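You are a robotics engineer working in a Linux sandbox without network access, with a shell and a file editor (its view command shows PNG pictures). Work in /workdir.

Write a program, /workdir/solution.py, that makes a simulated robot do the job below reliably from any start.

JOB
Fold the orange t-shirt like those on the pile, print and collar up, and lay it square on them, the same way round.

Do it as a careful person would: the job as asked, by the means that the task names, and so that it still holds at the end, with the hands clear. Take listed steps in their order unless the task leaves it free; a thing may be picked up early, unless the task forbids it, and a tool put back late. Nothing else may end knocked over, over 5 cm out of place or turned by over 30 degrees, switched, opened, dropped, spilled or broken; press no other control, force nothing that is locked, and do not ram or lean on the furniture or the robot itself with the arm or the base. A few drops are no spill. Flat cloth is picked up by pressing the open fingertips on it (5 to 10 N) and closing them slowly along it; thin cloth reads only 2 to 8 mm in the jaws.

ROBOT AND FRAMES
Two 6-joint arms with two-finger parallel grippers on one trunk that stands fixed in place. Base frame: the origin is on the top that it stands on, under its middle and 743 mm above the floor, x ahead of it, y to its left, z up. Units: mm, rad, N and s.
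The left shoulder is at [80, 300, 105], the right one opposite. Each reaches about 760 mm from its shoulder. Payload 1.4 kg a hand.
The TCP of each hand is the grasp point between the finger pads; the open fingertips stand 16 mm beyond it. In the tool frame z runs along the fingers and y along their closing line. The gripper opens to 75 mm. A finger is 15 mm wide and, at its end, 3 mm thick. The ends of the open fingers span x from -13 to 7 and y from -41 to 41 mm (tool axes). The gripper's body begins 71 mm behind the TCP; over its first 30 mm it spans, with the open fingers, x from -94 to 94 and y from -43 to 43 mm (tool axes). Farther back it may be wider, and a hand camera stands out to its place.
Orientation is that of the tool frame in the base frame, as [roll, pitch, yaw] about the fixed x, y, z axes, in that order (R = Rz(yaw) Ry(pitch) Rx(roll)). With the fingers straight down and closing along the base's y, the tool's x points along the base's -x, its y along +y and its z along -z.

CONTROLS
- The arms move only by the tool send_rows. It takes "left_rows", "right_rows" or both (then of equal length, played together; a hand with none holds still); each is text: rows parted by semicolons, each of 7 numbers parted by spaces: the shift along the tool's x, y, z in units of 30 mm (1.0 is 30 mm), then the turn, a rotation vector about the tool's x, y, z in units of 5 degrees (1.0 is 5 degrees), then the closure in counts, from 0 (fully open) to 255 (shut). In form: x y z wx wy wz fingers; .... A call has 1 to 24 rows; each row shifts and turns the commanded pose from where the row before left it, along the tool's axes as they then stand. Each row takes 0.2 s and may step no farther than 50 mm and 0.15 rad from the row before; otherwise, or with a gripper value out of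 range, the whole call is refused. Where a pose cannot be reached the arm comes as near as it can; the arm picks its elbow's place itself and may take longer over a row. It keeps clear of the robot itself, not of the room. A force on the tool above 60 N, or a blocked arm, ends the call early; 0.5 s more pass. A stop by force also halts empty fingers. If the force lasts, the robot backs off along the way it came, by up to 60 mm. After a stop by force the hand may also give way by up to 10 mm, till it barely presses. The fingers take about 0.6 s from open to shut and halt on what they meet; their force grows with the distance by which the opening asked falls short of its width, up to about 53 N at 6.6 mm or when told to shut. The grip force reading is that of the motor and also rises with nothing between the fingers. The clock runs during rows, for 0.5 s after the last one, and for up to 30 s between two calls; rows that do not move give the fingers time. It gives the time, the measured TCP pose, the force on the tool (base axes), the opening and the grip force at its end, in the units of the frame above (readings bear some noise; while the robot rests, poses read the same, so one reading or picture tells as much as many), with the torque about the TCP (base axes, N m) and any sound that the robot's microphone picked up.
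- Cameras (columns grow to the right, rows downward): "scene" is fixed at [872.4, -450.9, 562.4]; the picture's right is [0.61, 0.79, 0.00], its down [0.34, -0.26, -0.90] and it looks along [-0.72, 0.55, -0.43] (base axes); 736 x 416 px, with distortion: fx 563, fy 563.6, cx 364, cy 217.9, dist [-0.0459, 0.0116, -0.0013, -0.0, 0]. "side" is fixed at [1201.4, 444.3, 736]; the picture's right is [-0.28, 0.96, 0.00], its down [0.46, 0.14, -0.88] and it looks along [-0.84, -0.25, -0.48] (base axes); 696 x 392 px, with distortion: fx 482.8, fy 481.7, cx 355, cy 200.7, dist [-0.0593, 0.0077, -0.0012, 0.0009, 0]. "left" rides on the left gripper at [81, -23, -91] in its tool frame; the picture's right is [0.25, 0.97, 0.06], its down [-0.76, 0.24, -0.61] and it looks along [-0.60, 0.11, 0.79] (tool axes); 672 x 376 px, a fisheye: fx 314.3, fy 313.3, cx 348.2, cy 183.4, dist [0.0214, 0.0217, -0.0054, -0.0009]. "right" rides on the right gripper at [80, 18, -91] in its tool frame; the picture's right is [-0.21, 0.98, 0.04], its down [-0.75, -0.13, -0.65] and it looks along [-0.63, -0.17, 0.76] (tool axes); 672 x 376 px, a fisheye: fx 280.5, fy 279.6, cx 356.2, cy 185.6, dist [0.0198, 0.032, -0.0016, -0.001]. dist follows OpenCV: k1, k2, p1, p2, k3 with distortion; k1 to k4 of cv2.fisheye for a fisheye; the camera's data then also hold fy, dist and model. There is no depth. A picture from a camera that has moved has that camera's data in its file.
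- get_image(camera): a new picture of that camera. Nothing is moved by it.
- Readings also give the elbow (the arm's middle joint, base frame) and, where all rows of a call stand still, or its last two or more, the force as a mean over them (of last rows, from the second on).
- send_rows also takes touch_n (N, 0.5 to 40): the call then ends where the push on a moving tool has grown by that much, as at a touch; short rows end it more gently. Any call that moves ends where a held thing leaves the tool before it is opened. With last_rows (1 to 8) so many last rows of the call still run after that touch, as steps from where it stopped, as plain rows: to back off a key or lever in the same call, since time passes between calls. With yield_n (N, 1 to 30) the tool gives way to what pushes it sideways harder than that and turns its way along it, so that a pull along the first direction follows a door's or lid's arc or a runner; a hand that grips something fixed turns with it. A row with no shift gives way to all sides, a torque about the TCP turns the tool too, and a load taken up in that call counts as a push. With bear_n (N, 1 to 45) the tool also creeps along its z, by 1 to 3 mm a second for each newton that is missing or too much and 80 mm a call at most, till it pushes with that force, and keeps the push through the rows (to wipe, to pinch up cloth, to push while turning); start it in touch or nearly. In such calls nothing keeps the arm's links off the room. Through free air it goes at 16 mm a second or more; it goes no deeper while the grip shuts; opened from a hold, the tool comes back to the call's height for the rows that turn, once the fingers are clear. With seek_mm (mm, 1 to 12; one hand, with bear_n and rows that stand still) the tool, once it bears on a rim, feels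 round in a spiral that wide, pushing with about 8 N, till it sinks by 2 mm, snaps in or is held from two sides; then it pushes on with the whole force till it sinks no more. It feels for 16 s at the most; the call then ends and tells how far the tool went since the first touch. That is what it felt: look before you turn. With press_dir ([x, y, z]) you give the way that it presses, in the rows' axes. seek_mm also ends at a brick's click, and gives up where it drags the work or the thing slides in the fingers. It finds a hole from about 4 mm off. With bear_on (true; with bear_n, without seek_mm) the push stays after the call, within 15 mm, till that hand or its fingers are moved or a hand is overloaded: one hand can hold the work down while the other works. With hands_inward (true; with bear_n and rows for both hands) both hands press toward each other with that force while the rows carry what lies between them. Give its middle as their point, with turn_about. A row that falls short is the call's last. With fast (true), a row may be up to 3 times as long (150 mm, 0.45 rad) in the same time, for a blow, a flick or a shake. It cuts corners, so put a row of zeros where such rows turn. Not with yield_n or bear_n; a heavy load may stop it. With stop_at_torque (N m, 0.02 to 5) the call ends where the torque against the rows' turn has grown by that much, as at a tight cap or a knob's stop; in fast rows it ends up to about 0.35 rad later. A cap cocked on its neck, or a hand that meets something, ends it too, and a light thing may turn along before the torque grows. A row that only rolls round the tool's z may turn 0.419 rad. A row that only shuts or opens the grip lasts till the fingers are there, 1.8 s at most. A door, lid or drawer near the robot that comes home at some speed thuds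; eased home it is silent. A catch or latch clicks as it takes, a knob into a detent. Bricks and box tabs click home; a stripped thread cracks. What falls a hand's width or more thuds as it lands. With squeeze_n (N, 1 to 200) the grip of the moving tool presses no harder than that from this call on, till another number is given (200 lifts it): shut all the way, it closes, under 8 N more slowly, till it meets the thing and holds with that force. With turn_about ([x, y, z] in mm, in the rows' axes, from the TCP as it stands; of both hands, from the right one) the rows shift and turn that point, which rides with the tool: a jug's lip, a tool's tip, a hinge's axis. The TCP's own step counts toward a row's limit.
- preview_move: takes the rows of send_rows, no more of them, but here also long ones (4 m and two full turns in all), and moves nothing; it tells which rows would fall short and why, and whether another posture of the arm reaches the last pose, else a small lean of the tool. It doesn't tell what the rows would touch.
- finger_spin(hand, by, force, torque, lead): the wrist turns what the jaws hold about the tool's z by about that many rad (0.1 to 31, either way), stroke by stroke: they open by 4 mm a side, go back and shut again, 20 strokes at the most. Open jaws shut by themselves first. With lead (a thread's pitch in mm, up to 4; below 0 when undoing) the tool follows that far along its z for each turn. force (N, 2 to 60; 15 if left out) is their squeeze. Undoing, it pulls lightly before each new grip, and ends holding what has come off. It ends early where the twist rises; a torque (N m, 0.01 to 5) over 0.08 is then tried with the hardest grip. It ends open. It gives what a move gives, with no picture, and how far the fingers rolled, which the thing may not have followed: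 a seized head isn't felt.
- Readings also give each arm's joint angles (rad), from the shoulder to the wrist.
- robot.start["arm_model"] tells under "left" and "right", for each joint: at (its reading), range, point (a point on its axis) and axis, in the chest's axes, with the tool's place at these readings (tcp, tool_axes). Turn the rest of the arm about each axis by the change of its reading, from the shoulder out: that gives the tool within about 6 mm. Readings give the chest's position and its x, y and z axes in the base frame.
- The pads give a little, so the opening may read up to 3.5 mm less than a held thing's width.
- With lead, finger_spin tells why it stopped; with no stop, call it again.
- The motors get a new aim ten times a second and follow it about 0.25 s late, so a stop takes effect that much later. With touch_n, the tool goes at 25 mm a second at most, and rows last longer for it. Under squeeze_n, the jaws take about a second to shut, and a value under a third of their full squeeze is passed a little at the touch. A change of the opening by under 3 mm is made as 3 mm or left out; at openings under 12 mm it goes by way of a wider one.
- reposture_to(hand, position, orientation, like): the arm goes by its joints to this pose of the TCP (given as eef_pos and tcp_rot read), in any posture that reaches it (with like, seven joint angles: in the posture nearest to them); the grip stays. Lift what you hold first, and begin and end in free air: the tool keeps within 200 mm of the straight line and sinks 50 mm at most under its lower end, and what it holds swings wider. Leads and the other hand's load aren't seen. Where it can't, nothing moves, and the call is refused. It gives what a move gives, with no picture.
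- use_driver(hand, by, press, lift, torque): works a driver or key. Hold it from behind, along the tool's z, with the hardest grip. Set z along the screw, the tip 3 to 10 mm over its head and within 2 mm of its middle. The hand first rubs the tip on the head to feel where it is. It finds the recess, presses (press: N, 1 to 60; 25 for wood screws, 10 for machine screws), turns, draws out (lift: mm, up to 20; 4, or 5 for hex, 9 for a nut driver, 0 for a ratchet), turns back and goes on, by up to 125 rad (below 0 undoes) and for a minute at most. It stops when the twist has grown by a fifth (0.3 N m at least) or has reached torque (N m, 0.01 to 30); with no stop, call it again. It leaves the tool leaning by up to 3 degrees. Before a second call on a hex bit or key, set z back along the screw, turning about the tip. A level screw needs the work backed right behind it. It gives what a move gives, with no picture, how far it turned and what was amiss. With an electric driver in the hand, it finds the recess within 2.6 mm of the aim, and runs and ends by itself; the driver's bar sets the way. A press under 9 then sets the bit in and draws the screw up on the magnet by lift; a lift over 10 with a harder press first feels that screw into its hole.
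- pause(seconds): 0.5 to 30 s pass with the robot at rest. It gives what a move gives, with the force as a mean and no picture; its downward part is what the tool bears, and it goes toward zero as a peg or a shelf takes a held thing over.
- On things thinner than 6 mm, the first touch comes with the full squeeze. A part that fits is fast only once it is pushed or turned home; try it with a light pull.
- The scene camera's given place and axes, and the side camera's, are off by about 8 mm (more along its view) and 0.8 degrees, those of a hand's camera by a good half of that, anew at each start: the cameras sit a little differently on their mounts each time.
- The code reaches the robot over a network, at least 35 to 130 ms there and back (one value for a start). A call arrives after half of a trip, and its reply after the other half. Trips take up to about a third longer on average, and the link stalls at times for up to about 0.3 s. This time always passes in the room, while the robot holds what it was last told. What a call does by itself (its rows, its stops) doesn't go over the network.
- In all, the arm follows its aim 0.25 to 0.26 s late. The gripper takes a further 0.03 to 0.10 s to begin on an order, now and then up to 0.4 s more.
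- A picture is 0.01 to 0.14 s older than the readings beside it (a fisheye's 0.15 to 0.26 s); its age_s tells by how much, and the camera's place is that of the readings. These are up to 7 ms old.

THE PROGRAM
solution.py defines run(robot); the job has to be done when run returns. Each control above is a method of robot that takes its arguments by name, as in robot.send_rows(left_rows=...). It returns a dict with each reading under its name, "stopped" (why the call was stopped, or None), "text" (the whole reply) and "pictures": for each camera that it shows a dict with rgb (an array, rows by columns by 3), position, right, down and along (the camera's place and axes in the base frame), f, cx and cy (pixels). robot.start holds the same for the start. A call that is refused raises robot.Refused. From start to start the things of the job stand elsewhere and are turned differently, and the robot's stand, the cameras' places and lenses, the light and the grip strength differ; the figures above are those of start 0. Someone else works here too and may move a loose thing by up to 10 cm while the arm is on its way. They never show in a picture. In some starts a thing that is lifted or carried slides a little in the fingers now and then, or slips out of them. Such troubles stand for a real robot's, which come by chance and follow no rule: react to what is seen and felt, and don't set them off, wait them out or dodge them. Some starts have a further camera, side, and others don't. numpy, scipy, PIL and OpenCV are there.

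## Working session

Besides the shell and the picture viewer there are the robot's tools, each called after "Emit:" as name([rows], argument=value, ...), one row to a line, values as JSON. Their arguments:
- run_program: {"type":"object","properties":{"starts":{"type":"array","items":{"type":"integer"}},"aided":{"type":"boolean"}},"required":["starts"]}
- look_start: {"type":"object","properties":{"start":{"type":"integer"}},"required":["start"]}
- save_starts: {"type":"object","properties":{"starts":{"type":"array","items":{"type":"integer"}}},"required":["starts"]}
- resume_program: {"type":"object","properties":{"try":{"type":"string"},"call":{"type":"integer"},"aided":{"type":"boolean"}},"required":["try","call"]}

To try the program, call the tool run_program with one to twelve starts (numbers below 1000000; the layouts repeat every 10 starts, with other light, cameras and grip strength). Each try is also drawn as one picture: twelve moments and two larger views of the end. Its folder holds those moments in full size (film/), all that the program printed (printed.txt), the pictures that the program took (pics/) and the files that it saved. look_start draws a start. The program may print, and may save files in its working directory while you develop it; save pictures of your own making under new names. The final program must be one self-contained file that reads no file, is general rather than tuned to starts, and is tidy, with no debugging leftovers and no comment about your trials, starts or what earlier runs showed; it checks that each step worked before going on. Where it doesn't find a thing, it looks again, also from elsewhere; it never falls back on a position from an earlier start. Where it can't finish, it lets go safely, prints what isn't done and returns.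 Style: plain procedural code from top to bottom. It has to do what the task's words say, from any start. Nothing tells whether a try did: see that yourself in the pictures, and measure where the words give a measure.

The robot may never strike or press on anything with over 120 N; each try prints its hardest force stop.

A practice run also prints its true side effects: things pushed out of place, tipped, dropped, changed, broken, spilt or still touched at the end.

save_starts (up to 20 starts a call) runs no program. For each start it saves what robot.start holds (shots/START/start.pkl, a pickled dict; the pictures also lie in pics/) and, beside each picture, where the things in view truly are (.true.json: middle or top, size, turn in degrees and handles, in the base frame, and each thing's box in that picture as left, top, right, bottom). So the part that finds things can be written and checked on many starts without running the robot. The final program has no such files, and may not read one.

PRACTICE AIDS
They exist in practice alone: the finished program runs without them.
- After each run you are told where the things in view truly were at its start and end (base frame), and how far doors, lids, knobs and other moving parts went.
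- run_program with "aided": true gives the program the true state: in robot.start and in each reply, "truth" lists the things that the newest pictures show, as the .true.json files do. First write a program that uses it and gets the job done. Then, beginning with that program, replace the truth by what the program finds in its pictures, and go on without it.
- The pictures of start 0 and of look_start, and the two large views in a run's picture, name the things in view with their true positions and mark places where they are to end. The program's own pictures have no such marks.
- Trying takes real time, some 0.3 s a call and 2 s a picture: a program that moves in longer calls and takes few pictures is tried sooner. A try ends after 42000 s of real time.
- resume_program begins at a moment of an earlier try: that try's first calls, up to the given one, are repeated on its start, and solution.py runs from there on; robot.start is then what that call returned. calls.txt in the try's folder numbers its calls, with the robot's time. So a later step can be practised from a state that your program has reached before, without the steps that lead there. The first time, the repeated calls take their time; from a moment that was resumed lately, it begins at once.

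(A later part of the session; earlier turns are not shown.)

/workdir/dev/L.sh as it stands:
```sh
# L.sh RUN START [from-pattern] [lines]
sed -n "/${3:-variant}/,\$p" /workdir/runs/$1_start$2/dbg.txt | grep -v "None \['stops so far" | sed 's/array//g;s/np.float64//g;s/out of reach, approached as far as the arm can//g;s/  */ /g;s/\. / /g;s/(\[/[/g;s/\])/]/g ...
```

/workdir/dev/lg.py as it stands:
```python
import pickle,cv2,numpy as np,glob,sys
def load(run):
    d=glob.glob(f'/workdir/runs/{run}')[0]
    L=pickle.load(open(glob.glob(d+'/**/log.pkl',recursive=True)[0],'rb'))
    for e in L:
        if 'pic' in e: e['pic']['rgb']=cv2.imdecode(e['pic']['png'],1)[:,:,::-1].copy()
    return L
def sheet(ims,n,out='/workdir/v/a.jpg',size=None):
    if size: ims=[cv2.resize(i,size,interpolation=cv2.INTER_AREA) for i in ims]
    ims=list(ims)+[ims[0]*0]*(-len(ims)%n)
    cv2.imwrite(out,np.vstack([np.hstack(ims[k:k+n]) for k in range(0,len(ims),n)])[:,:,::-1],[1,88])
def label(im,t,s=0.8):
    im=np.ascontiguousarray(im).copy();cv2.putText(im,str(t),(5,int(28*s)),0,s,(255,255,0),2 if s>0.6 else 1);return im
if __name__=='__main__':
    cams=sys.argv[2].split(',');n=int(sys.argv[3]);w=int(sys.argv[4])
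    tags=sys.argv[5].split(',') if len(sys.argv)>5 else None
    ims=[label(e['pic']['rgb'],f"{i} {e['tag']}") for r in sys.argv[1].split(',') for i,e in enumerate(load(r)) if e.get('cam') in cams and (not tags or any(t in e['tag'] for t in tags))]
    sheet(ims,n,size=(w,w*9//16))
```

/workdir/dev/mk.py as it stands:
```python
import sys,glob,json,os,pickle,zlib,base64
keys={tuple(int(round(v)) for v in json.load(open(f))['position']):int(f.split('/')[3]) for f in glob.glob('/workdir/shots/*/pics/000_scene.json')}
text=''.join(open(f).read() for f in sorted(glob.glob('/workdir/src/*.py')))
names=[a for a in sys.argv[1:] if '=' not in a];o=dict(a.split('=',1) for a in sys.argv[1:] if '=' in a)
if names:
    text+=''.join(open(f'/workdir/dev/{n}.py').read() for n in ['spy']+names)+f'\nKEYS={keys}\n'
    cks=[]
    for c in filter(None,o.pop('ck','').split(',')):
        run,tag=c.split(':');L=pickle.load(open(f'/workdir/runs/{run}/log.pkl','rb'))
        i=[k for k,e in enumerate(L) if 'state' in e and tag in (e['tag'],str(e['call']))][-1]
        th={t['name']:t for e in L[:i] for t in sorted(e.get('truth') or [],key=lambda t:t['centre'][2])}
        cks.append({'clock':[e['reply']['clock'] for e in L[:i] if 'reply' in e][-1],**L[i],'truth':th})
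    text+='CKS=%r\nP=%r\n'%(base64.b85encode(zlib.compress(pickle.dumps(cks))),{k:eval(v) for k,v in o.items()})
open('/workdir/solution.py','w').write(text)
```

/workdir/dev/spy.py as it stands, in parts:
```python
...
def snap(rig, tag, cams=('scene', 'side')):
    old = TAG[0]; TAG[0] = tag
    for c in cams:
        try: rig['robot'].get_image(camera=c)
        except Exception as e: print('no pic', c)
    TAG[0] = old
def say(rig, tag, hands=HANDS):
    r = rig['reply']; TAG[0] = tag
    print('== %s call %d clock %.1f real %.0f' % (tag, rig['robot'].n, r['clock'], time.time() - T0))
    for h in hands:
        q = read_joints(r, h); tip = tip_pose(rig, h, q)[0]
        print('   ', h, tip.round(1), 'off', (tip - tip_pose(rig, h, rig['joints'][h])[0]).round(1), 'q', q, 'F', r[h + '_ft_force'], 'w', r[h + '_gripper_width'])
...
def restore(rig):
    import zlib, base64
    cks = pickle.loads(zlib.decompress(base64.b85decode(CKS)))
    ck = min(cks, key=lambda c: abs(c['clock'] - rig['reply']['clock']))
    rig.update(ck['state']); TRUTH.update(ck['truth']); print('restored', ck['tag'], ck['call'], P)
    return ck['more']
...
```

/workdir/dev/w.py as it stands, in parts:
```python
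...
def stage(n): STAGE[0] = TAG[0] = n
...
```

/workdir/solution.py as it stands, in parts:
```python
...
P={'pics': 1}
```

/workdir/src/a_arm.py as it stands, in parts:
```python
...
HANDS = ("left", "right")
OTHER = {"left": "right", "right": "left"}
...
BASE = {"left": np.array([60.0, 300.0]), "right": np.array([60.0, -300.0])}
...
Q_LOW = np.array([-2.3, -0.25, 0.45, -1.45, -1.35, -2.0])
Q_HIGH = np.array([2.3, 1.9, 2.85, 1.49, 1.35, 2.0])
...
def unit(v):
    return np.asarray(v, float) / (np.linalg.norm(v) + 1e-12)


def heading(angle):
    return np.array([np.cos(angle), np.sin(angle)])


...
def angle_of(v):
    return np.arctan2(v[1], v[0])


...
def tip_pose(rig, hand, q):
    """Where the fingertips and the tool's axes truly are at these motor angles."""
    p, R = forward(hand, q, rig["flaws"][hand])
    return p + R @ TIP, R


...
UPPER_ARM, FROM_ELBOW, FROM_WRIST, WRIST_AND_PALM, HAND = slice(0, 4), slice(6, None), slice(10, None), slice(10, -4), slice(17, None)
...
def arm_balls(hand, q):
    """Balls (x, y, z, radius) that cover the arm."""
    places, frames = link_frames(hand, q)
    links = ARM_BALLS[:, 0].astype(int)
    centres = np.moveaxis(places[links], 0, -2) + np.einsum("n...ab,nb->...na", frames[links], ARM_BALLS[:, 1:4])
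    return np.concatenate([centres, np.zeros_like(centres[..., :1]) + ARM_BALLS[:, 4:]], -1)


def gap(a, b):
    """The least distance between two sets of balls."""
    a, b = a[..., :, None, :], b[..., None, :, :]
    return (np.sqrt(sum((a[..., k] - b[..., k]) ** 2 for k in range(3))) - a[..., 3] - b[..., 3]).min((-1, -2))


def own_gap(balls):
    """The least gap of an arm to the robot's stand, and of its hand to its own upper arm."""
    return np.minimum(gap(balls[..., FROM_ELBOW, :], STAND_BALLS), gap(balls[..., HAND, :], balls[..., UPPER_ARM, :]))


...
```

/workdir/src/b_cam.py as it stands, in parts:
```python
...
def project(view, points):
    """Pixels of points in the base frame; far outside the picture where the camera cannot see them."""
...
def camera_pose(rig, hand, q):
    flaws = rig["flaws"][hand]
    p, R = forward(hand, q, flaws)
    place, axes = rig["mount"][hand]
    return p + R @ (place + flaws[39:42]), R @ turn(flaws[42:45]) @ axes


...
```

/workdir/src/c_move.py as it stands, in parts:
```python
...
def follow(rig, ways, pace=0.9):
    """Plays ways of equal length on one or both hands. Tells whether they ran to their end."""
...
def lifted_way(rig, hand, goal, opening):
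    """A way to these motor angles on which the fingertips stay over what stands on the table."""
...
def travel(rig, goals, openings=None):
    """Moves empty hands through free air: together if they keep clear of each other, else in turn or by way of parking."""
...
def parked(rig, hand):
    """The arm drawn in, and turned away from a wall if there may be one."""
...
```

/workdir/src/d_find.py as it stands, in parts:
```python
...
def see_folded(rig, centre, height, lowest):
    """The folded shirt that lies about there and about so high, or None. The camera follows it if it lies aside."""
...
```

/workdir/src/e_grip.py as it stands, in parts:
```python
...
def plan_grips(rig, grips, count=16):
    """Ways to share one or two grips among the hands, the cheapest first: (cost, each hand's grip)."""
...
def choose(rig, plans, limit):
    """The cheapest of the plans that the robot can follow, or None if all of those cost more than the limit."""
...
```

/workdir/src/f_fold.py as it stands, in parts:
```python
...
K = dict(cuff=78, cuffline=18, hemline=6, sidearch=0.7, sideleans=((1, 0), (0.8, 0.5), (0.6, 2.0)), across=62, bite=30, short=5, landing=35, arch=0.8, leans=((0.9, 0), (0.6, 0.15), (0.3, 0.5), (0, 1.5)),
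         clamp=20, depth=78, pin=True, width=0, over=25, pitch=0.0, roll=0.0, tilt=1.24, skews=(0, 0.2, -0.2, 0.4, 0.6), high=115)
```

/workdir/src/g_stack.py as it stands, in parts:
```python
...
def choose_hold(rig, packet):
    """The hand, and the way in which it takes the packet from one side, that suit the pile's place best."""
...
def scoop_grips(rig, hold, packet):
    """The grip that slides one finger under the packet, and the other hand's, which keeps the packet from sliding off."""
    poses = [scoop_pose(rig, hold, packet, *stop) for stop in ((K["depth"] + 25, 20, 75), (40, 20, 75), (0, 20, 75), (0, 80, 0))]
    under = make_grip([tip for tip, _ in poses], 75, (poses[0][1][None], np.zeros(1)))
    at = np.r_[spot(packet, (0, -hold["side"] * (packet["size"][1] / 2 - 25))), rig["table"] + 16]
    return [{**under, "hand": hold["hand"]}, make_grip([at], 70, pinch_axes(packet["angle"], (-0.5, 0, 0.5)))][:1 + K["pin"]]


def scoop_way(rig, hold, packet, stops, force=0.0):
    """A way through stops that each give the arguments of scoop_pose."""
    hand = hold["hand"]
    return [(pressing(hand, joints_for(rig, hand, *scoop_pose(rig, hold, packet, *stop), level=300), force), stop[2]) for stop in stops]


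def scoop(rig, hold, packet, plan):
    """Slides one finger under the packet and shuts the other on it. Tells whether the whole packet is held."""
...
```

```bash
cd /workdir/dev && export OMP_NUM_THREADS=1 && cat > crop.py <<'E'
import sys
from off import *
# crop.py RUN:starts tags ncols width : crops of fixed cameras around the shirt's true place, hand cameras whole
run,starts=sys.argv[1].split(':');tags=sys.argv[2].split(',');n=int(sys.argv[3]);w=int(sys.argv[4]);cams=sys.argv[5].split(',') if len(sys.argv)>5 else ['left','right','scene','side']
half=float(sys.argv[6]) if len(sys.argv)>6 else 190
ims=[]
for s in starts.split(','):
    last=None
    for e in load(f'{run}_start{s}'):
        for t in e.get('truth') or []:
            if t['name'].startswith('orange'): last=np.array(t['centre'],float)
        if 'pic' in e and e['cam'] in cams and any(e['tag']==t or (t[-1]=='*' and e['tag'].startswith(t[:-1])) for t in tags):
            p=e['pic'];im=p['rgb']
            if e['cam'] not in HANDS:
                v={'lens':p,'place':np.array(p['position'],float),'axes':np.column_stack([p['right'],p['down'],p['along']])}
                u,vv=project(v,last[None]);r=half*p['f']/np.linalg.norm(last-v['place']);k=w/2/r
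                im=cv2.warpAffine(im,np.array([[k,0,w/2-k*u[0]],[0,k,w*.35-k*vv[0]]]),(w,int(w*.7)),flags=cv2.INTER_CUBIC)
            else:
                m=int((im.shape[1]-im.shape[0]/.7)/2);im=cv2.resize(im[:,m:-m],(w,int(w*.7)),interpolation=cv2.INTER_AREA)
            ims.append(label(im,f"{s} {e['tag']}",.55))
sheet(ims,n)
E
python crop.py 020:21,11,18,28,14,24 scooped,above 6 330; for s in 21 18 28; do echo "#### $s"; W=190 bash L.sh 020 $s "CHECKPOINT packet" 34; done
```

```text
#### 21
CHECKPOINT packet 208
hold {'hand': 'left', 'side': 1, 'flip': 3.141592653589793, 'skew': 0, 'out': 1.5707963267948966, 'at': [20 , 25.51], 'cost': (0.0)}
best place 0.6 (453,0) 26 scale
choose 116.4 limit 0.9 None
choose 0.0 limit 4.0 [(0.0)], {'left': ([453., 59.], [-0.71, 0.71, 0 ], [ 0., 0., -1.])})
slide None
== slid seen call 224 clock 324.7 real 840
 (458,6) 27 scale 1.0 size [192.61 187.08] top 25.33 peak 39.78 beyond 3.69 print 2205.0
best place 0.6 (438,6) 27 scale
choose 0.4 limit 1.9 [(0.4)], {'left': ([426., 111.], [ 0.15, -0.29, 0.95], [ 0.44, -0.84, -0.32]), 'right': ([490., -55.], [ 1 , -0.02, 0 ], [ 0.01, 0.39, -0.92])})
CHECKPOINT scoop 226
== scooped call 232 clock 341.5 real 924
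 left [465.3 36.9 20.1] off [ 1.1 -1.1 1.7] q [-0.41 0.48 2.45 -0.96 0.65 1.78] F [0.2, -0.3, 0.2] w 7.8
== above call 238 clock 351.7 real 1059
 left [401.6 592.5 164.7] off [-1.1 -1.6 -0.6] q [ 0.32 0.28 1.84 0.15 -1.02 0.9 ] F [-0.3, -1.1, -0.7] w 7.8
== laid call 243 clock 356.5 real 1131
 left [391.5 473.6 157.1] off [-0.9 -0.8 -1.5] q [ 0.01 0.3 1.75 0.83 -1.2 0.23] F [0.7, 0.9, -0.8] w 60.2
== laid seen call 252 clock 365.3 real 1139
 (429,569) 176 scale 1.0 size [212.18 160.79] top 85.21 peak 94.65 beyond 21.59 print 2583.0
#### 18
CHECKPOINT packet 209
hold {'hand': 'left', 'side': 1, 'flip': 3.141592653589793, 'skew': 0.2, 'out': 1.3707963267948966, 'at': [24 , 16.66], 'cost': (0.16000000000000003)}
best place 1.7 (219,-174) 1 sca
choose 338.5 limit 2.0 None
choose 0.0 limit 4.0 [(0.0)], {'left': ([439., 126.], [0., 1., 0.], [ 0., 0., -1.])})
slide None
== slid seen call 226 clock 318.5 real 933
 (221,-168) 7 scale 1.0 size [195.85 184.51] top 24.39 peak 35.48 beyond 5.13 print 2859.75
best place 0.5 (221,-148) 7 sca
choose 0.9 limit 1.8 [(0.9)], {'left': ([249., -58.], [-0.02, -0.32, 0.95], [-0.06, -0.94, -0.32]), 'right': ([ 231., -235.], [0.99, 0.13, 0 ], [-0.05, 0.39, -0.92])})
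CHECKPOINT scoop 228
== scooped call 234 clock 336.7 real 1020
 left [ 245.8 -149.9 20.5] off [ 2.4 -1.1 2.4] q [-1.07 0.49 2.51 -1.09 0.54 1.76] F [-0.3, 0.2, -1.0] w 6.8
== above call 240 clock 347.4 real 1162
 left [568 416 167.6] off [ 2.8 -3.6 -1.9] q [-0.13 0.74 1.15 0.68 -1.16 0.61] F [-2.6, -0.2, -0.6] w 6.5
== laid call 245 clock 351.9 real 1239
 left [533.3 322.7 159.8] off [ 2.6 0.4 -3.1] q [-0.33 0.87 0.89 1.31 -1.23 0.06] F [-2.2, 1.3, -0.7] w 59.9
== laid seen call 254 clock 360.8 real 1247
 (584,402) 175 scale 1.0 size [187.76 207.36] top 92.77 peak 120.18 beyond 19.91 print 1242.0
#### 28
CHECKPOINT packet 238
hold {'hand': 'left', 'side': 1, 'flip': 3.141592653589793, 'skew': 0.2, 'out': 1.3707963267948966, 'at': [14 , 23.89], 'cost': (0.16000000000000003)}
best place 1.5 (209,-178) 0 sca
choose 329.8 limit 1.7 None
choose 0.0 limit 4.0 [(0.0)], {'left': ([449., 101.], [1., 0., 0.], [ 0 , -0.2 , -0.98])})
slide None
== slid seen call 256 clock 352.8 real 924
 (206,-174) 9 scale 1.0 size [197.24 196.96] top 25.21 peak 39.06 beyond 5.74 print 3417.75
best place 2.1 (226,-154) 9 sca
choose 2.2 limit 3.4 [(2.2)], {'left': ([219., -57.], [-0.01, -0.32, 0.95], [-0.03, -0.95, -0.32]), 'right': ([ 219., -247.], [0.99, 0.17, 0 ], [-0.03, 0.2 , -0.98])})
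CHECKPOINT scoop 258
== scooped call 264 clock 371.3 real 1012
 left [ 218.5 -150.8 20.1] off [ 2 -2.6 2.7] q [-1.17 0.48 2.55 -1.13 0.42 1.71] F [0.5, -0.6, -0.2] w 8.4
== above call 270 clock 381.5 real 1159
 left [571.2 419.8 167.1] off [-2.1 -1.4 0.6] q [-0.12 0.74 1.13 0.64 -1.15 0.67] F [1.8, -1.3, 0.1] w 8.0
== laid call 275 clock 385.8 real 1238
 left [536.4 314.5 155 ] off [ 2.5 -0.5 -4.8] q [-0.35 0.9 0.85 1.32 -1.23 0.06] F [-1.7, 1.7, -1.7] w 59.8
== laid seen call 293 clock 403.6 real 1257
 (584,371) 172 scale 1.0 size [ 207.61 -108.18] top 86.85 peak 94.83 beyond 114.45 print 1307.25
```

View /workdir/v/a.jpg

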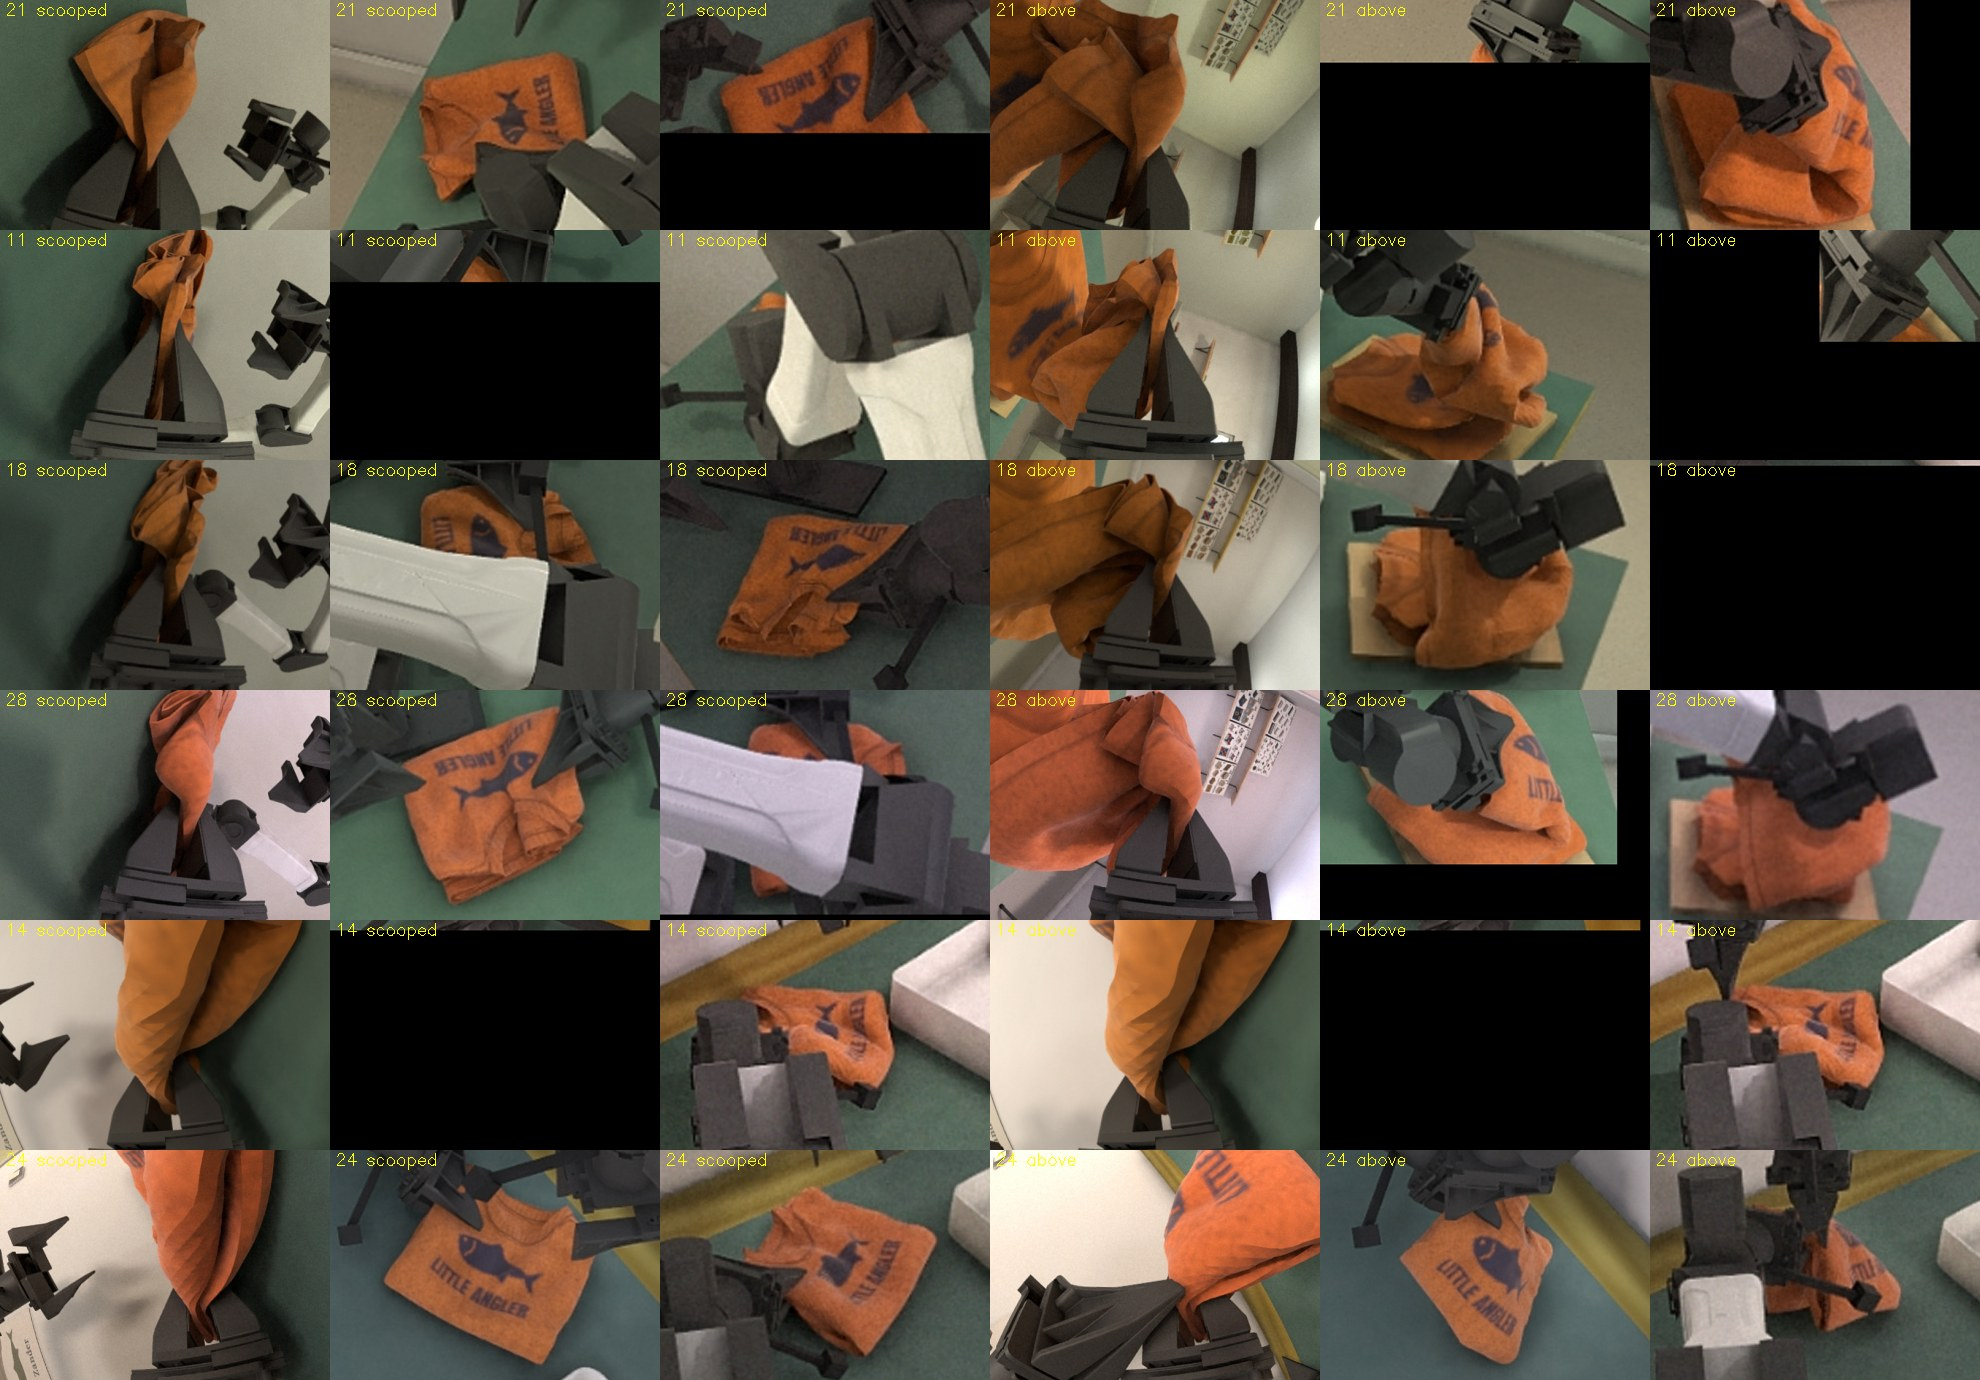

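```bash
cd /workdir/dev && export OMP_NUM_THREADS=1 && ls ../runs/020_start28/film ../runs/020_start28/ && python - <<'E'
from lg import *
ims=[]
for s in (21,18,28):
    L=load(f'020_start{s}')
    ims+=[label(e['pic']['rgb'],f"{s} {e['tag']}") for e in L if e.get('cam') in ('scene','side') and e['tag']=='above']
    ims+=[label(e['pic']['rgb'],f"{s} {e['tag']}") for e in L if e.get('cam') in ('left',) and e['tag']=='laid'][1:2]
sheet(ims,3,size=(660,372))
E
```

```text
../runs/020_start28/:
calls.txt
dbg.txt
film
film.png
log.pkl
pics
printed.txt
solution.py

../runs/020_start28/film:
00_0s.png
01_24s.png
02_47s.png
03_68s.png
04_97s.png
05_122s.png
06_159s.png
07_200s.png
08_242s.png
09_302s.png
10_368s.png
11_407s.png
```

View /workdir/v/a.jpg

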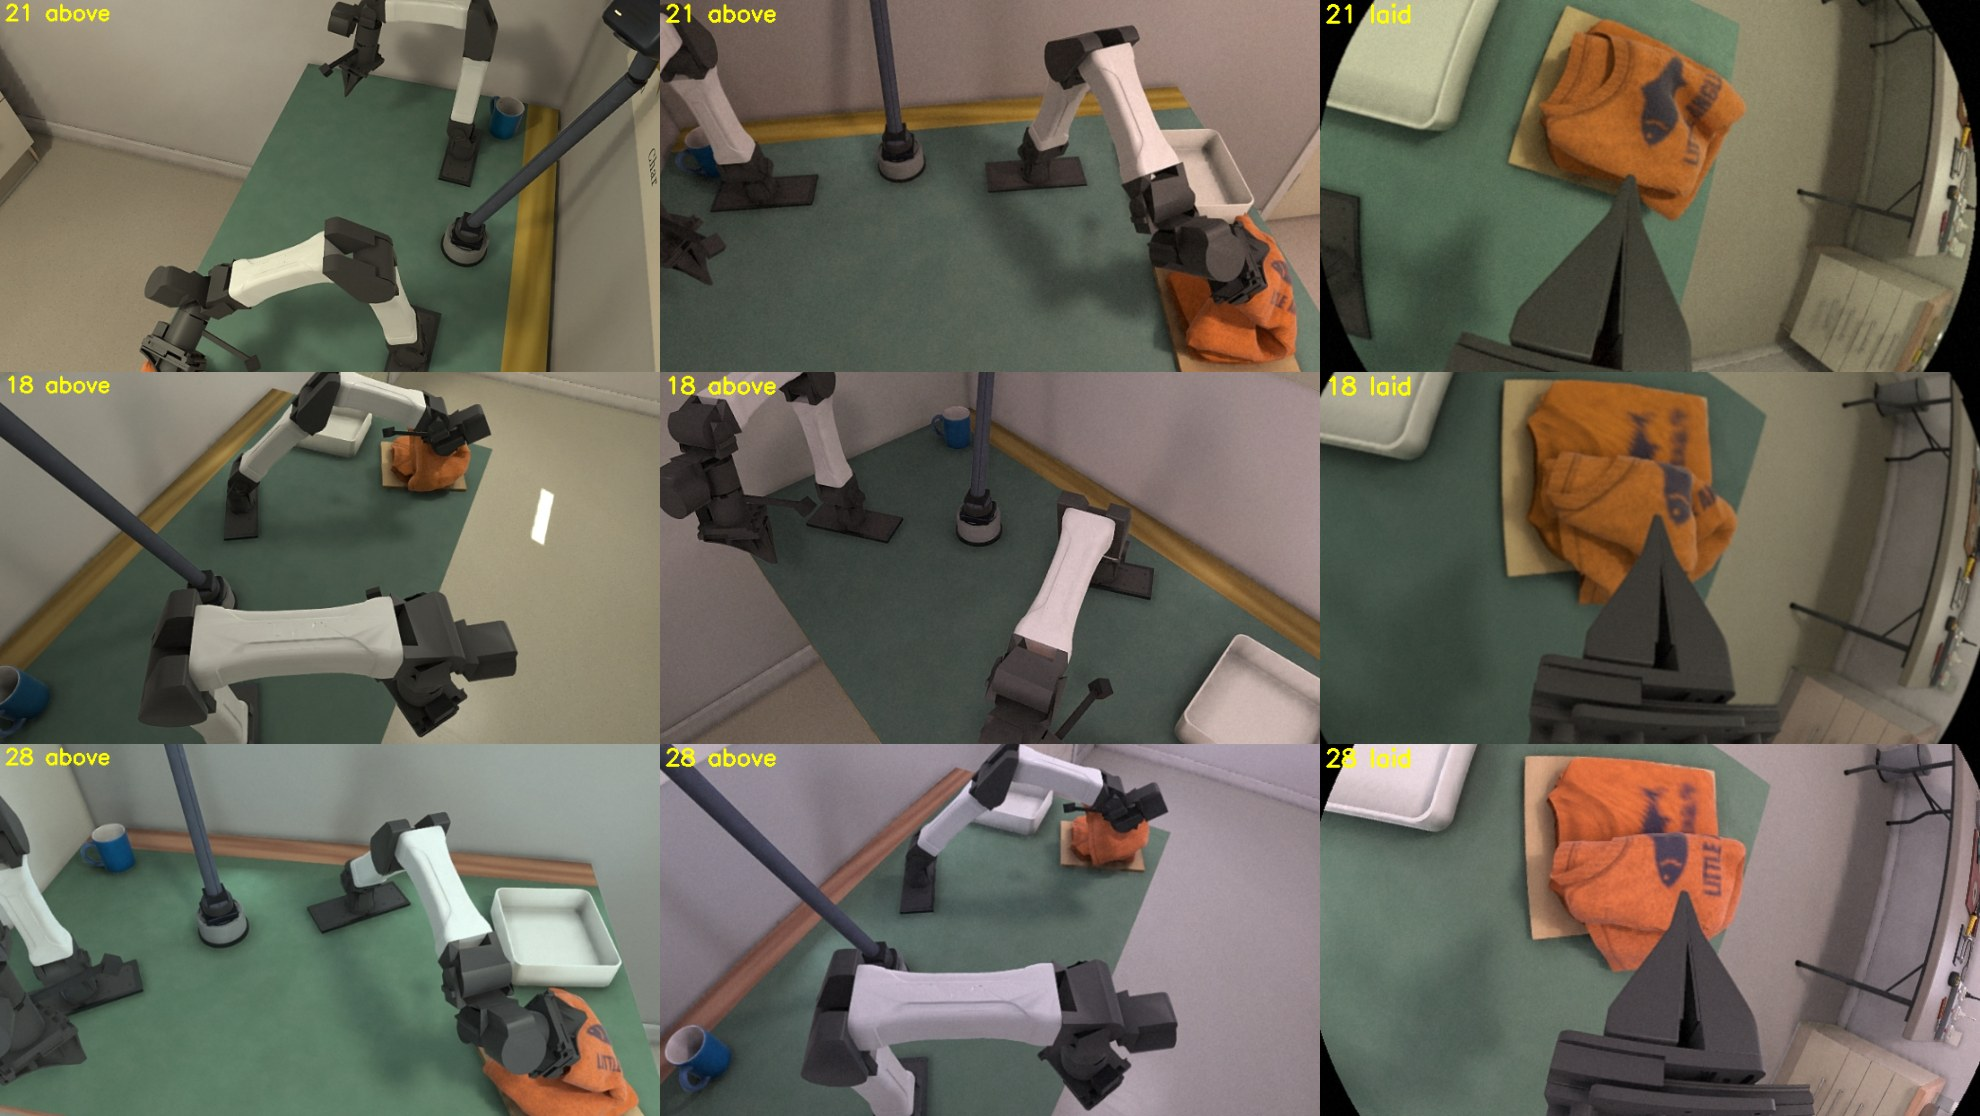

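```bash
cd /workdir/dev && cat > e10.py <<'E'

def watch(rig, hand, target, dist=330, z=230, side=0.0):
    target = np.array(target, float); d = unit(BASE[hand] - target[:2]); d = heading(angle_of(d) + side)
    eye = np.r_[target[:2] + dist * d, z]
    other = arm_balls(OTHER[hand], rig['joints'][OTHER[hand]])
    def misses(q):
        place, axes = camera_pose(rig, hand, q); ray = unit(axes.T @ (target - place)); b = arm_balls(hand, q)
        return np.r_[(place - eye) / 100, 3 * ray[0], 4 * (ray[1] + 0.25), ray[2] - 1, 2 * axes[2, 0], min(gap(b, other) - 90, own_gap(b) - 30, (b[HAND, 2] - b[HAND, 3]).min() - 80, 0) / 5]
    q = least_squares(misses, np.array([np.clip(angle_of(-d), -1.5, 1.5), .3, 1.6, .3, 0, 0]), bounds=(Q_LOW + .05, Q_HIGH - .05)).x
    follow(rig, {hand: lifted_way(rig, hand, q, 75)}, 2.0)
def main(rig):
    packet = restore(rig)['packet']; K.update(P); rig['unsettled'] = set()
    hold = choose_hold(rig, packet); hand = hold['hand']; other = OTHER[hand]; pile = rig['pile']; top = pile['top']
    plan = choose(rig, plan_grips(rig, scoop_grips(rig, hold, packet)), 50)
    scoop(rig, hold, packet, plan)
    travel(rig, {other: parked(rig, other)})
    cams = [other, 'scene', 'side']
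    height = top + K['high']
    for back, h in P['up']:
        follow(rig, {hand: scoop_way(rig, hold, packet, [(back, h, 0)])}, 0.5); snap(rig, 'x up %d' % h, cams[1:])
    way = []
    for q in np.linspace(rig['joints'][hand], scoop_way(rig, hold, pile, [(-P['down'][0][0], height, 0)])[0][0], 11)[1:]:
        tip, R = tip_pose(rig, hand, q)
        way += scoop_way(rig, hold, {"centre": tip[:2], "angle": angle_of(-R[:, 2]) - hold["out"], "scale": 0.0}, [(0, height, 0)])
    follow(rig, {hand: way}, 0.7)
    watch(rig, other, [*pile['centre'], 90])
    for over, h in P['down']:
        follow(rig, {hand: scoop_way(rig, hold, pile, [(-over, top + h, 0)])}, 0.4); snap(rig, 'x %d %d' % (over, h), cams); say(rig, 'down', [hand])
    stops = [(0, 6, 25), (0, 2, 45), (0, 0, 60), (20, 0, 60), (45, 0, 60), (70, 0, 60), (K["depth"] + 20, 0, 60), (K["depth"] + 20, 80, 60)]
    follow(rig, {hand: scoop_way(rig, hold, pile, [(back, top + height, opening) for back, height, opening in stops])})
    snap(rig, 'x out', cams); stage('laid')
    see_folded(rig, rig["pile"]["centre"], rig["pile"]["top"] + 28, rig["pile"]["top"] + 3)
E
python mk.py w e10 ck=020_start28:scoop 'up=[(0,70),(0,115),(0,163)]' 'down=[(120,115),(115,75),(80,45),(40,28),(0,14)]'
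```

```text
(no output)
```

Emit:
resume_program(try="020_start28", call=258, aided=true)

```text
start 28: the program ran to its end; ended at 405 s after 58 calls; force stops 0; side effects: club tee is still touched; picture: runs/021_start28/film.png
truly, at the start (base frame, mm): orange club t-shirt middle [321.0, 184.0, -6.0], its own corners (two of the hem, then the upper outer ends) [[575.0, 197.0, -6.0], [409.0, -55.0, -6.0], [109.0, 47.0, -5.0], [363.0, 432.0, -5.0]], the middle of its top edge [170.0, 283.0, -6.0], 100% lying open; folded club t-shirt middle [587.0, 413.0, 33.0]; folded club t-shirt middle [583.0, 410.0, 14.0]; shirt board middle [583.0, 411.0, -2.0], turned 81.0 degrees; shirt basket middle [332.0, 605.0, 25.0], turned 64.0 degrees
truly, at the end (base frame, mm): orange club t-shirt middle [615.0, 364.0, 85.0], its own corners (two of the hem, then the upper outer ends) [[538.0, 450.0, 65.0], [679.0, 362.0, 6.0], [717.0, 410.0, -1.0], [581.0, 380.0, 131.0]], the middle of its top edge [586.0, 406.0, 167.0], 26% lying open; folded club t-shirt middle [585.0, 415.0, 33.0]; folded club t-shirt middle [583.0, 410.0, 14.0]; shirt board middle [583.0, 411.0, -2.0], turned 81.0 degrees; shirt basket middle [332.0, 605.0, 25.0], turned 64.0 degrees
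```

```bash
cd /workdir/dev && export OMP_NUM_THREADS=1 && python crop.py 021:28 'x*' 6 330 left,right,scene,side 200; W=200 bash L.sh 021 28 restored 30
```

```text
restored scoop 258 {'up': [(0, 70), (0, 115), (0, 163)], 'down': [(120, 115), (115, 75), (80, 45), (40, 28), (0, 14)]}
hold {'hand': 'left', 'side': 1, 'flip': 3.141592653589793, 'skew': 0.2, 'out': 1.3707963267948966, 'at': [14 , 22.03], 'cost': (0.16000000000000003)}
choose 2.1 limit 50.0 [(2.1)], {'left': ([220., -59.], [-0.01, -0.32, 0.95], [-0.03, -0.95, -0.32]), 'right': ([ 219., -247.], [0.99, 0.17, 0 ], [-0.03, 0.2 , -0.98])})
CHECKPOINT scoop 2
== scooped call 8 clock 372.6 real 706
 left [ 217.5 -152.9 19.8] off [ 0.8 -2.8 2.5] q [-1.18 0.47 2.54 -1.12 0.4 1.71] F [0.5, 0.1, 0.0] w 8.0
== down call 28 clock 388.2 real 887
 left [606.4 508.4 166.9] off [-0.3 -3.7 0.4] q [ 0.05 0.84 1.01 0.4 -1.03 0.95] F [-0.9, -0.3, -0.4] w 8.0
== down call 32 clock 389.5 real 903
 left [602.9 507.7 126.1] off [-2 0.3 -0.4] q [ 0.05 0.85 1.15 0.26 -1.04 0.94] F [-2.9, -0.2, -0.7] w 8.0
== down call 36 clock 390.9 real 922
 left [591.4 474.8 91.5] off [-1.3 0.2 -4.9] q [-0.01 0.85 1.27 0.22 -1.09 0.85] F [1.1, 0.6, -0.3] w 8.0
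== down call 40 clock 392.2 real 940
 left [580.6 437 77.4] off [ 1.8 -0.1 -2.1] q [-0.09 0.84 1.32 0.28 -1.13 0.71] F [1.5, -0.5, 0.1] w 8.0
== down call 44 clock 393.5 real 959
 left [567.1 401.4 67.1] off [2.2 1.8 1.7] q [-0.16 0.84 1.35 0.39 -1.18 0.56] F [2.7, -0.9, 0.0] w 8.0
NOTE 45 send_rows None ['left hand : row 5 (row 5: the arm would meet the other arm; short by 18.0 mm and 0.0 rad)', 'stops so far: 1']
== laid seen call 58 clock 405.1 real 1094
 (566,416) -43 scale 1.0 size [171.16 112.83] top 105.99 peak 124.77 beyond 67.56 print 249.75
```

View /workdir/v/a.jpg

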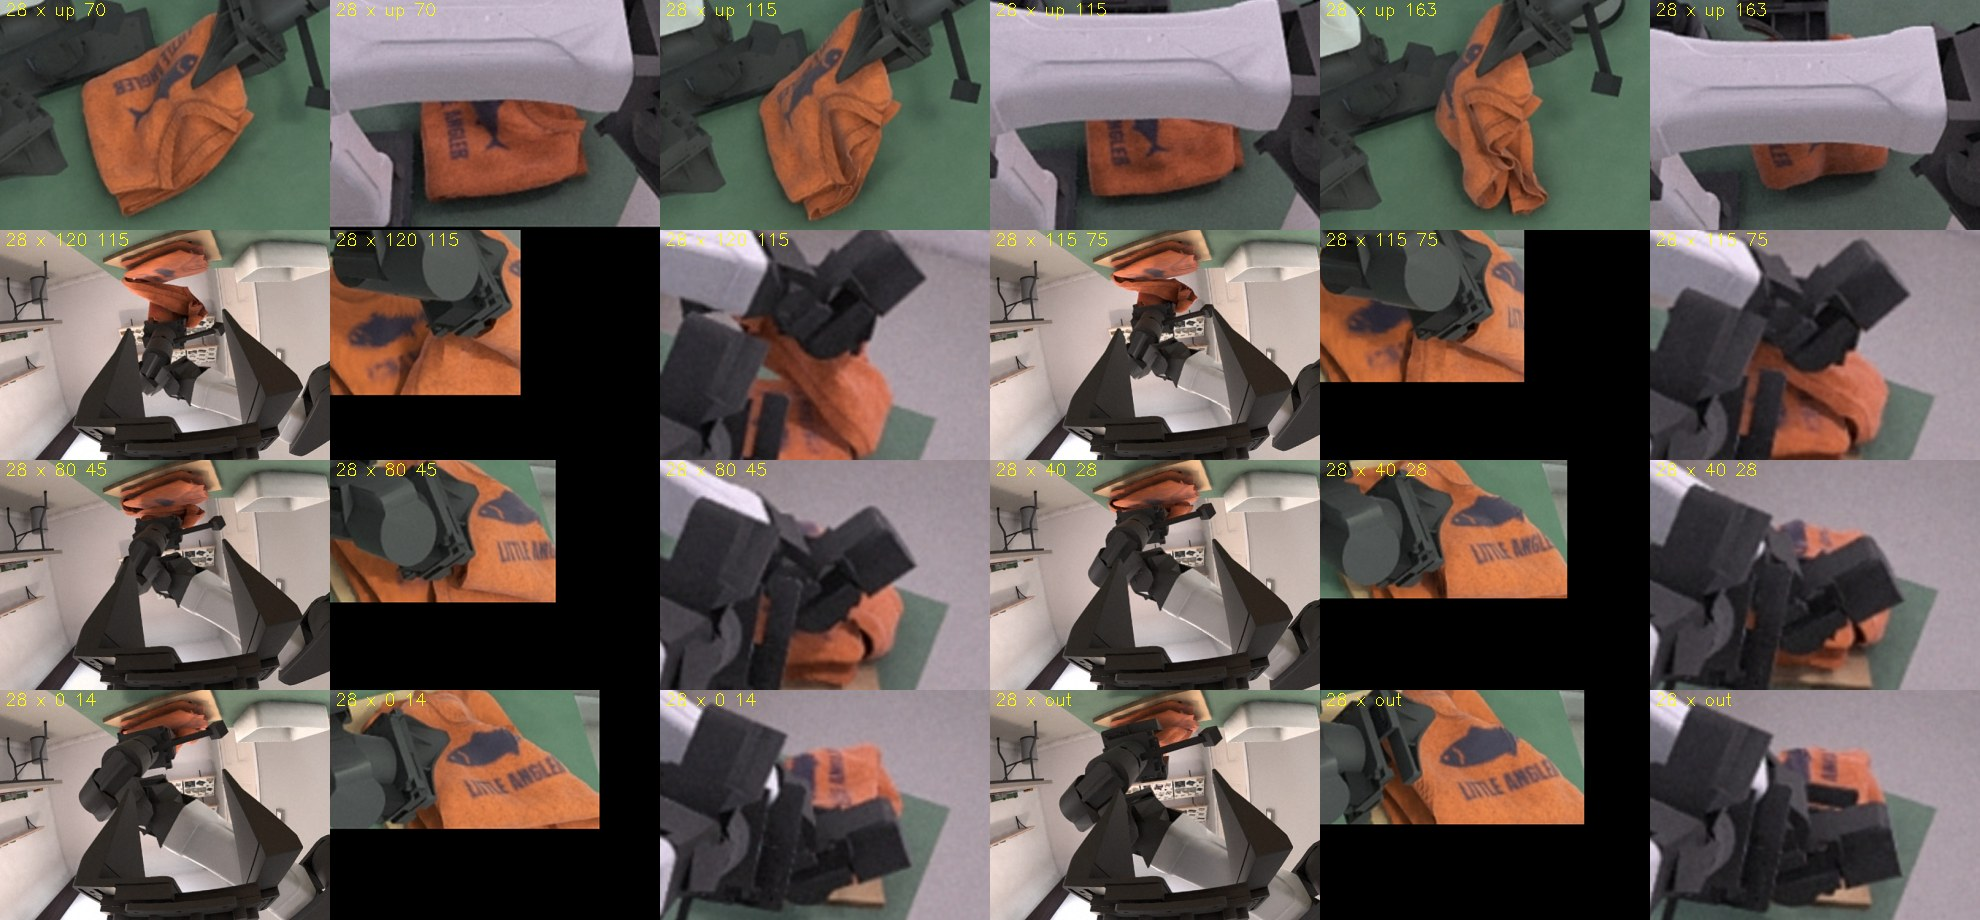

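```bash
cd /workdir/dev && python - <<'E'
s=open('e10.py').read()
s=s.replace("    watch(rig, other, [*pile['centre'], 90])\n","").replace("cams = [other, 'scene', 'side']","cams = [hand, 'scene', 'side']")
open('e10.py','w').write(s)
E
for s in 11 14 24; do grep CHECKPOINT ../runs/020_start$s/dbg.txt | tr '\n' ' '; echo; done
python mk.py w e10 ck=020_start28:scoop,020_start21:scoop,020_start18:scoop 'up=[(0,163)]' 'down=[(120,115),(115,75),(80,45),(40,28),(0,14)]'
```

```text
CHECKPOINT flat 83 CHECKPOINT strip 209 CHECKPOINT packet 251 CHECKPOINT scoop 253 
CHECKPOINT flat 80 CHECKPOINT strip 165 CHECKPOINT packet 223 CHECKPOINT scoop 274 
CHECKPOINT flat 80 CHECKPOINT strip 184 CHECKPOINT packet 223 CHECKPOINT scoop 258 
```

Emit:
resume_program(try="020_start28", call=258, aided=true)

```text
start 28: the program ran to its end; ended at 401 s after 50 calls; force stops 0; side effects: none; picture: runs/022_start28/film.png
truly, at the start (base frame, mm): orange club t-shirt middle [321.0, 184.0, -6.0], its own corners (two of the hem, then the upper outer ends) [[575.0, 197.0, -6.0], [409.0, -55.0, -6.0], [109.0, 47.0, -5.0], [363.0, 432.0, -5.0]], the middle of its top edge [170.0, 283.0, -6.0], 100% lying open; folded club t-shirt middle [587.0, 413.0, 33.0]; folded club t-shirt middle [583.0, 410.0, 14.0]; shirt board middle [583.0, 411.0, -2.0], turned 81.0 degrees; shirt basket middle [332.0, 605.0, 25.0], turned 64.0 degrees
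truly, at the end (base frame, mm): orange club t-shirt middle [632.0, 417.0, 56.0], its own corners (two of the hem, then the upper outer ends) [[527.0, 443.0, 53.0], [695.0, 466.0, 6.0], [692.0, 430.0, 35.0], [589.0, 430.0, 62.0]], the middle of its top edge [540.0, 455.0, 55.0], 24% lying open; folded club t-shirt middle [586.0, 414.0, 32.0]; folded club t-shirt middle [583.0, 410.0, 13.0]; shirt board middle [583.0, 411.0, -2.0], turned 81.0 degrees; shirt basket middle [332.0, 605.0, 25.0], turned 64.0 degrees
```

Emit:
resume_program(try="020_start21", call=226, aided=true)

```text
start 21: the program ran to its end; ended at 372 s after 50 calls; force stops 0; side effects: none; picture: runs/023_start21/film.png
truly, at the start (base frame, mm): orange club t-shirt middle [317.0, 246.0, -3.0], its own corners (two of the hem, then the upper outer ends) [[100.0, 114.0, -4.0], [126.0, 414.0, -3.0], [438.0, 466.0, -2.0], [398.0, 7.0, -2.0]], the middle of its top edge [497.0, 230.0, -4.0], 100% lying open; folded club t-shirt middle [428.0, 577.0, 35.0]; folded club t-shirt middle [425.0, 574.0, 16.0]; shirt board middle [425.0, 575.0, 0.0], turned 84.0 degrees; shirt basket middle [119.0, 616.0, 27.0], turned 87.0 degrees
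truly, at the end (base frame, mm): orange club t-shirt middle [452.0, 612.0, 57.0], its own corners (two of the hem, then the upper outer ends) [[339.0, 572.0, 58.0], [534.0, 645.0, 26.0], [430.0, 597.0, 69.0], [443.0, 641.0, 55.0]], the middle of its top edge [344.0, 618.0, 48.0], 28% lying open; folded club t-shirt middle [428.0, 577.0, 35.0]; folded club t-shirt middle [425.0, 574.0, 16.0]; shirt board middle [425.0, 575.0, 0.0], turned 84.0 degrees; shirt basket middle [119.0, 616.0, 27.0], turned 87.0 degrees
```

```bash
cd /workdir/dev && export OMP_NUM_THREADS=1 && cat > fin.py <<'E'
import sys
from lg import *
# fin.py RUN_startN,... ncols : last hand-camera views, cropped
ims=[]
for r in sys.argv[1].split(','):
    L=[e for e in load(r) if e.get('cam') in ('left','right') and e['tag'].startswith(sys.argv[3] if len(sys.argv)>3 else 'laid')]
    for e in [L[k] for k in map(int,(sys.argv[4] if len(sys.argv)>4 else '0,1,2').split(',')) if k<len(L)]:
        ims.append(label(cv2.resize(e['pic']['rgb'][:260,200:500],(330,286)),r.replace('_start',':'),.55))
sheet(ims,int(sys.argv[2]))
E
python fin.py 022_start28,023_start21 6; cp ../v/a.jpg ../v/b.jpg; python crop.py 023:21 'x*' 6 330 left,side 200; python -c "
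import cv2,numpy as np
cv2.imwrite('/workdir/v/a.jpg',np.vstack([cv2.imread('/workdir/v/b.jpg'),cv2.imread('/workdir/v/a.jpg')]))"; head -3 ../runs/023_start21/dbg.txt
```

```text
restored scoop 226 {'up': [(0, 163)], 'down': [(120, 115), (115, 75), (80, 45), (40, 28), (0, 14)]}
hold {'hand': 'left', 'side': 1, 'flip': 3.141592653589793, 'skew': 0, 'out': 1.5707963267948966, 'at': array([20.  , 15.54]), 'cost': np.float64(0.0)}
choose 0.4 limit 50.0 ([np.float64(0.4)], {'left': (array([427., 109.]), array([ 0.15, -0.29,  0.95]), array([ 0.44, -0.84, -0.32])), 'right': (array([490., -55.]), array([ 1.  , -0.02,  0.  ]), array([ 0.01,  0.39, -0.92]))})
```

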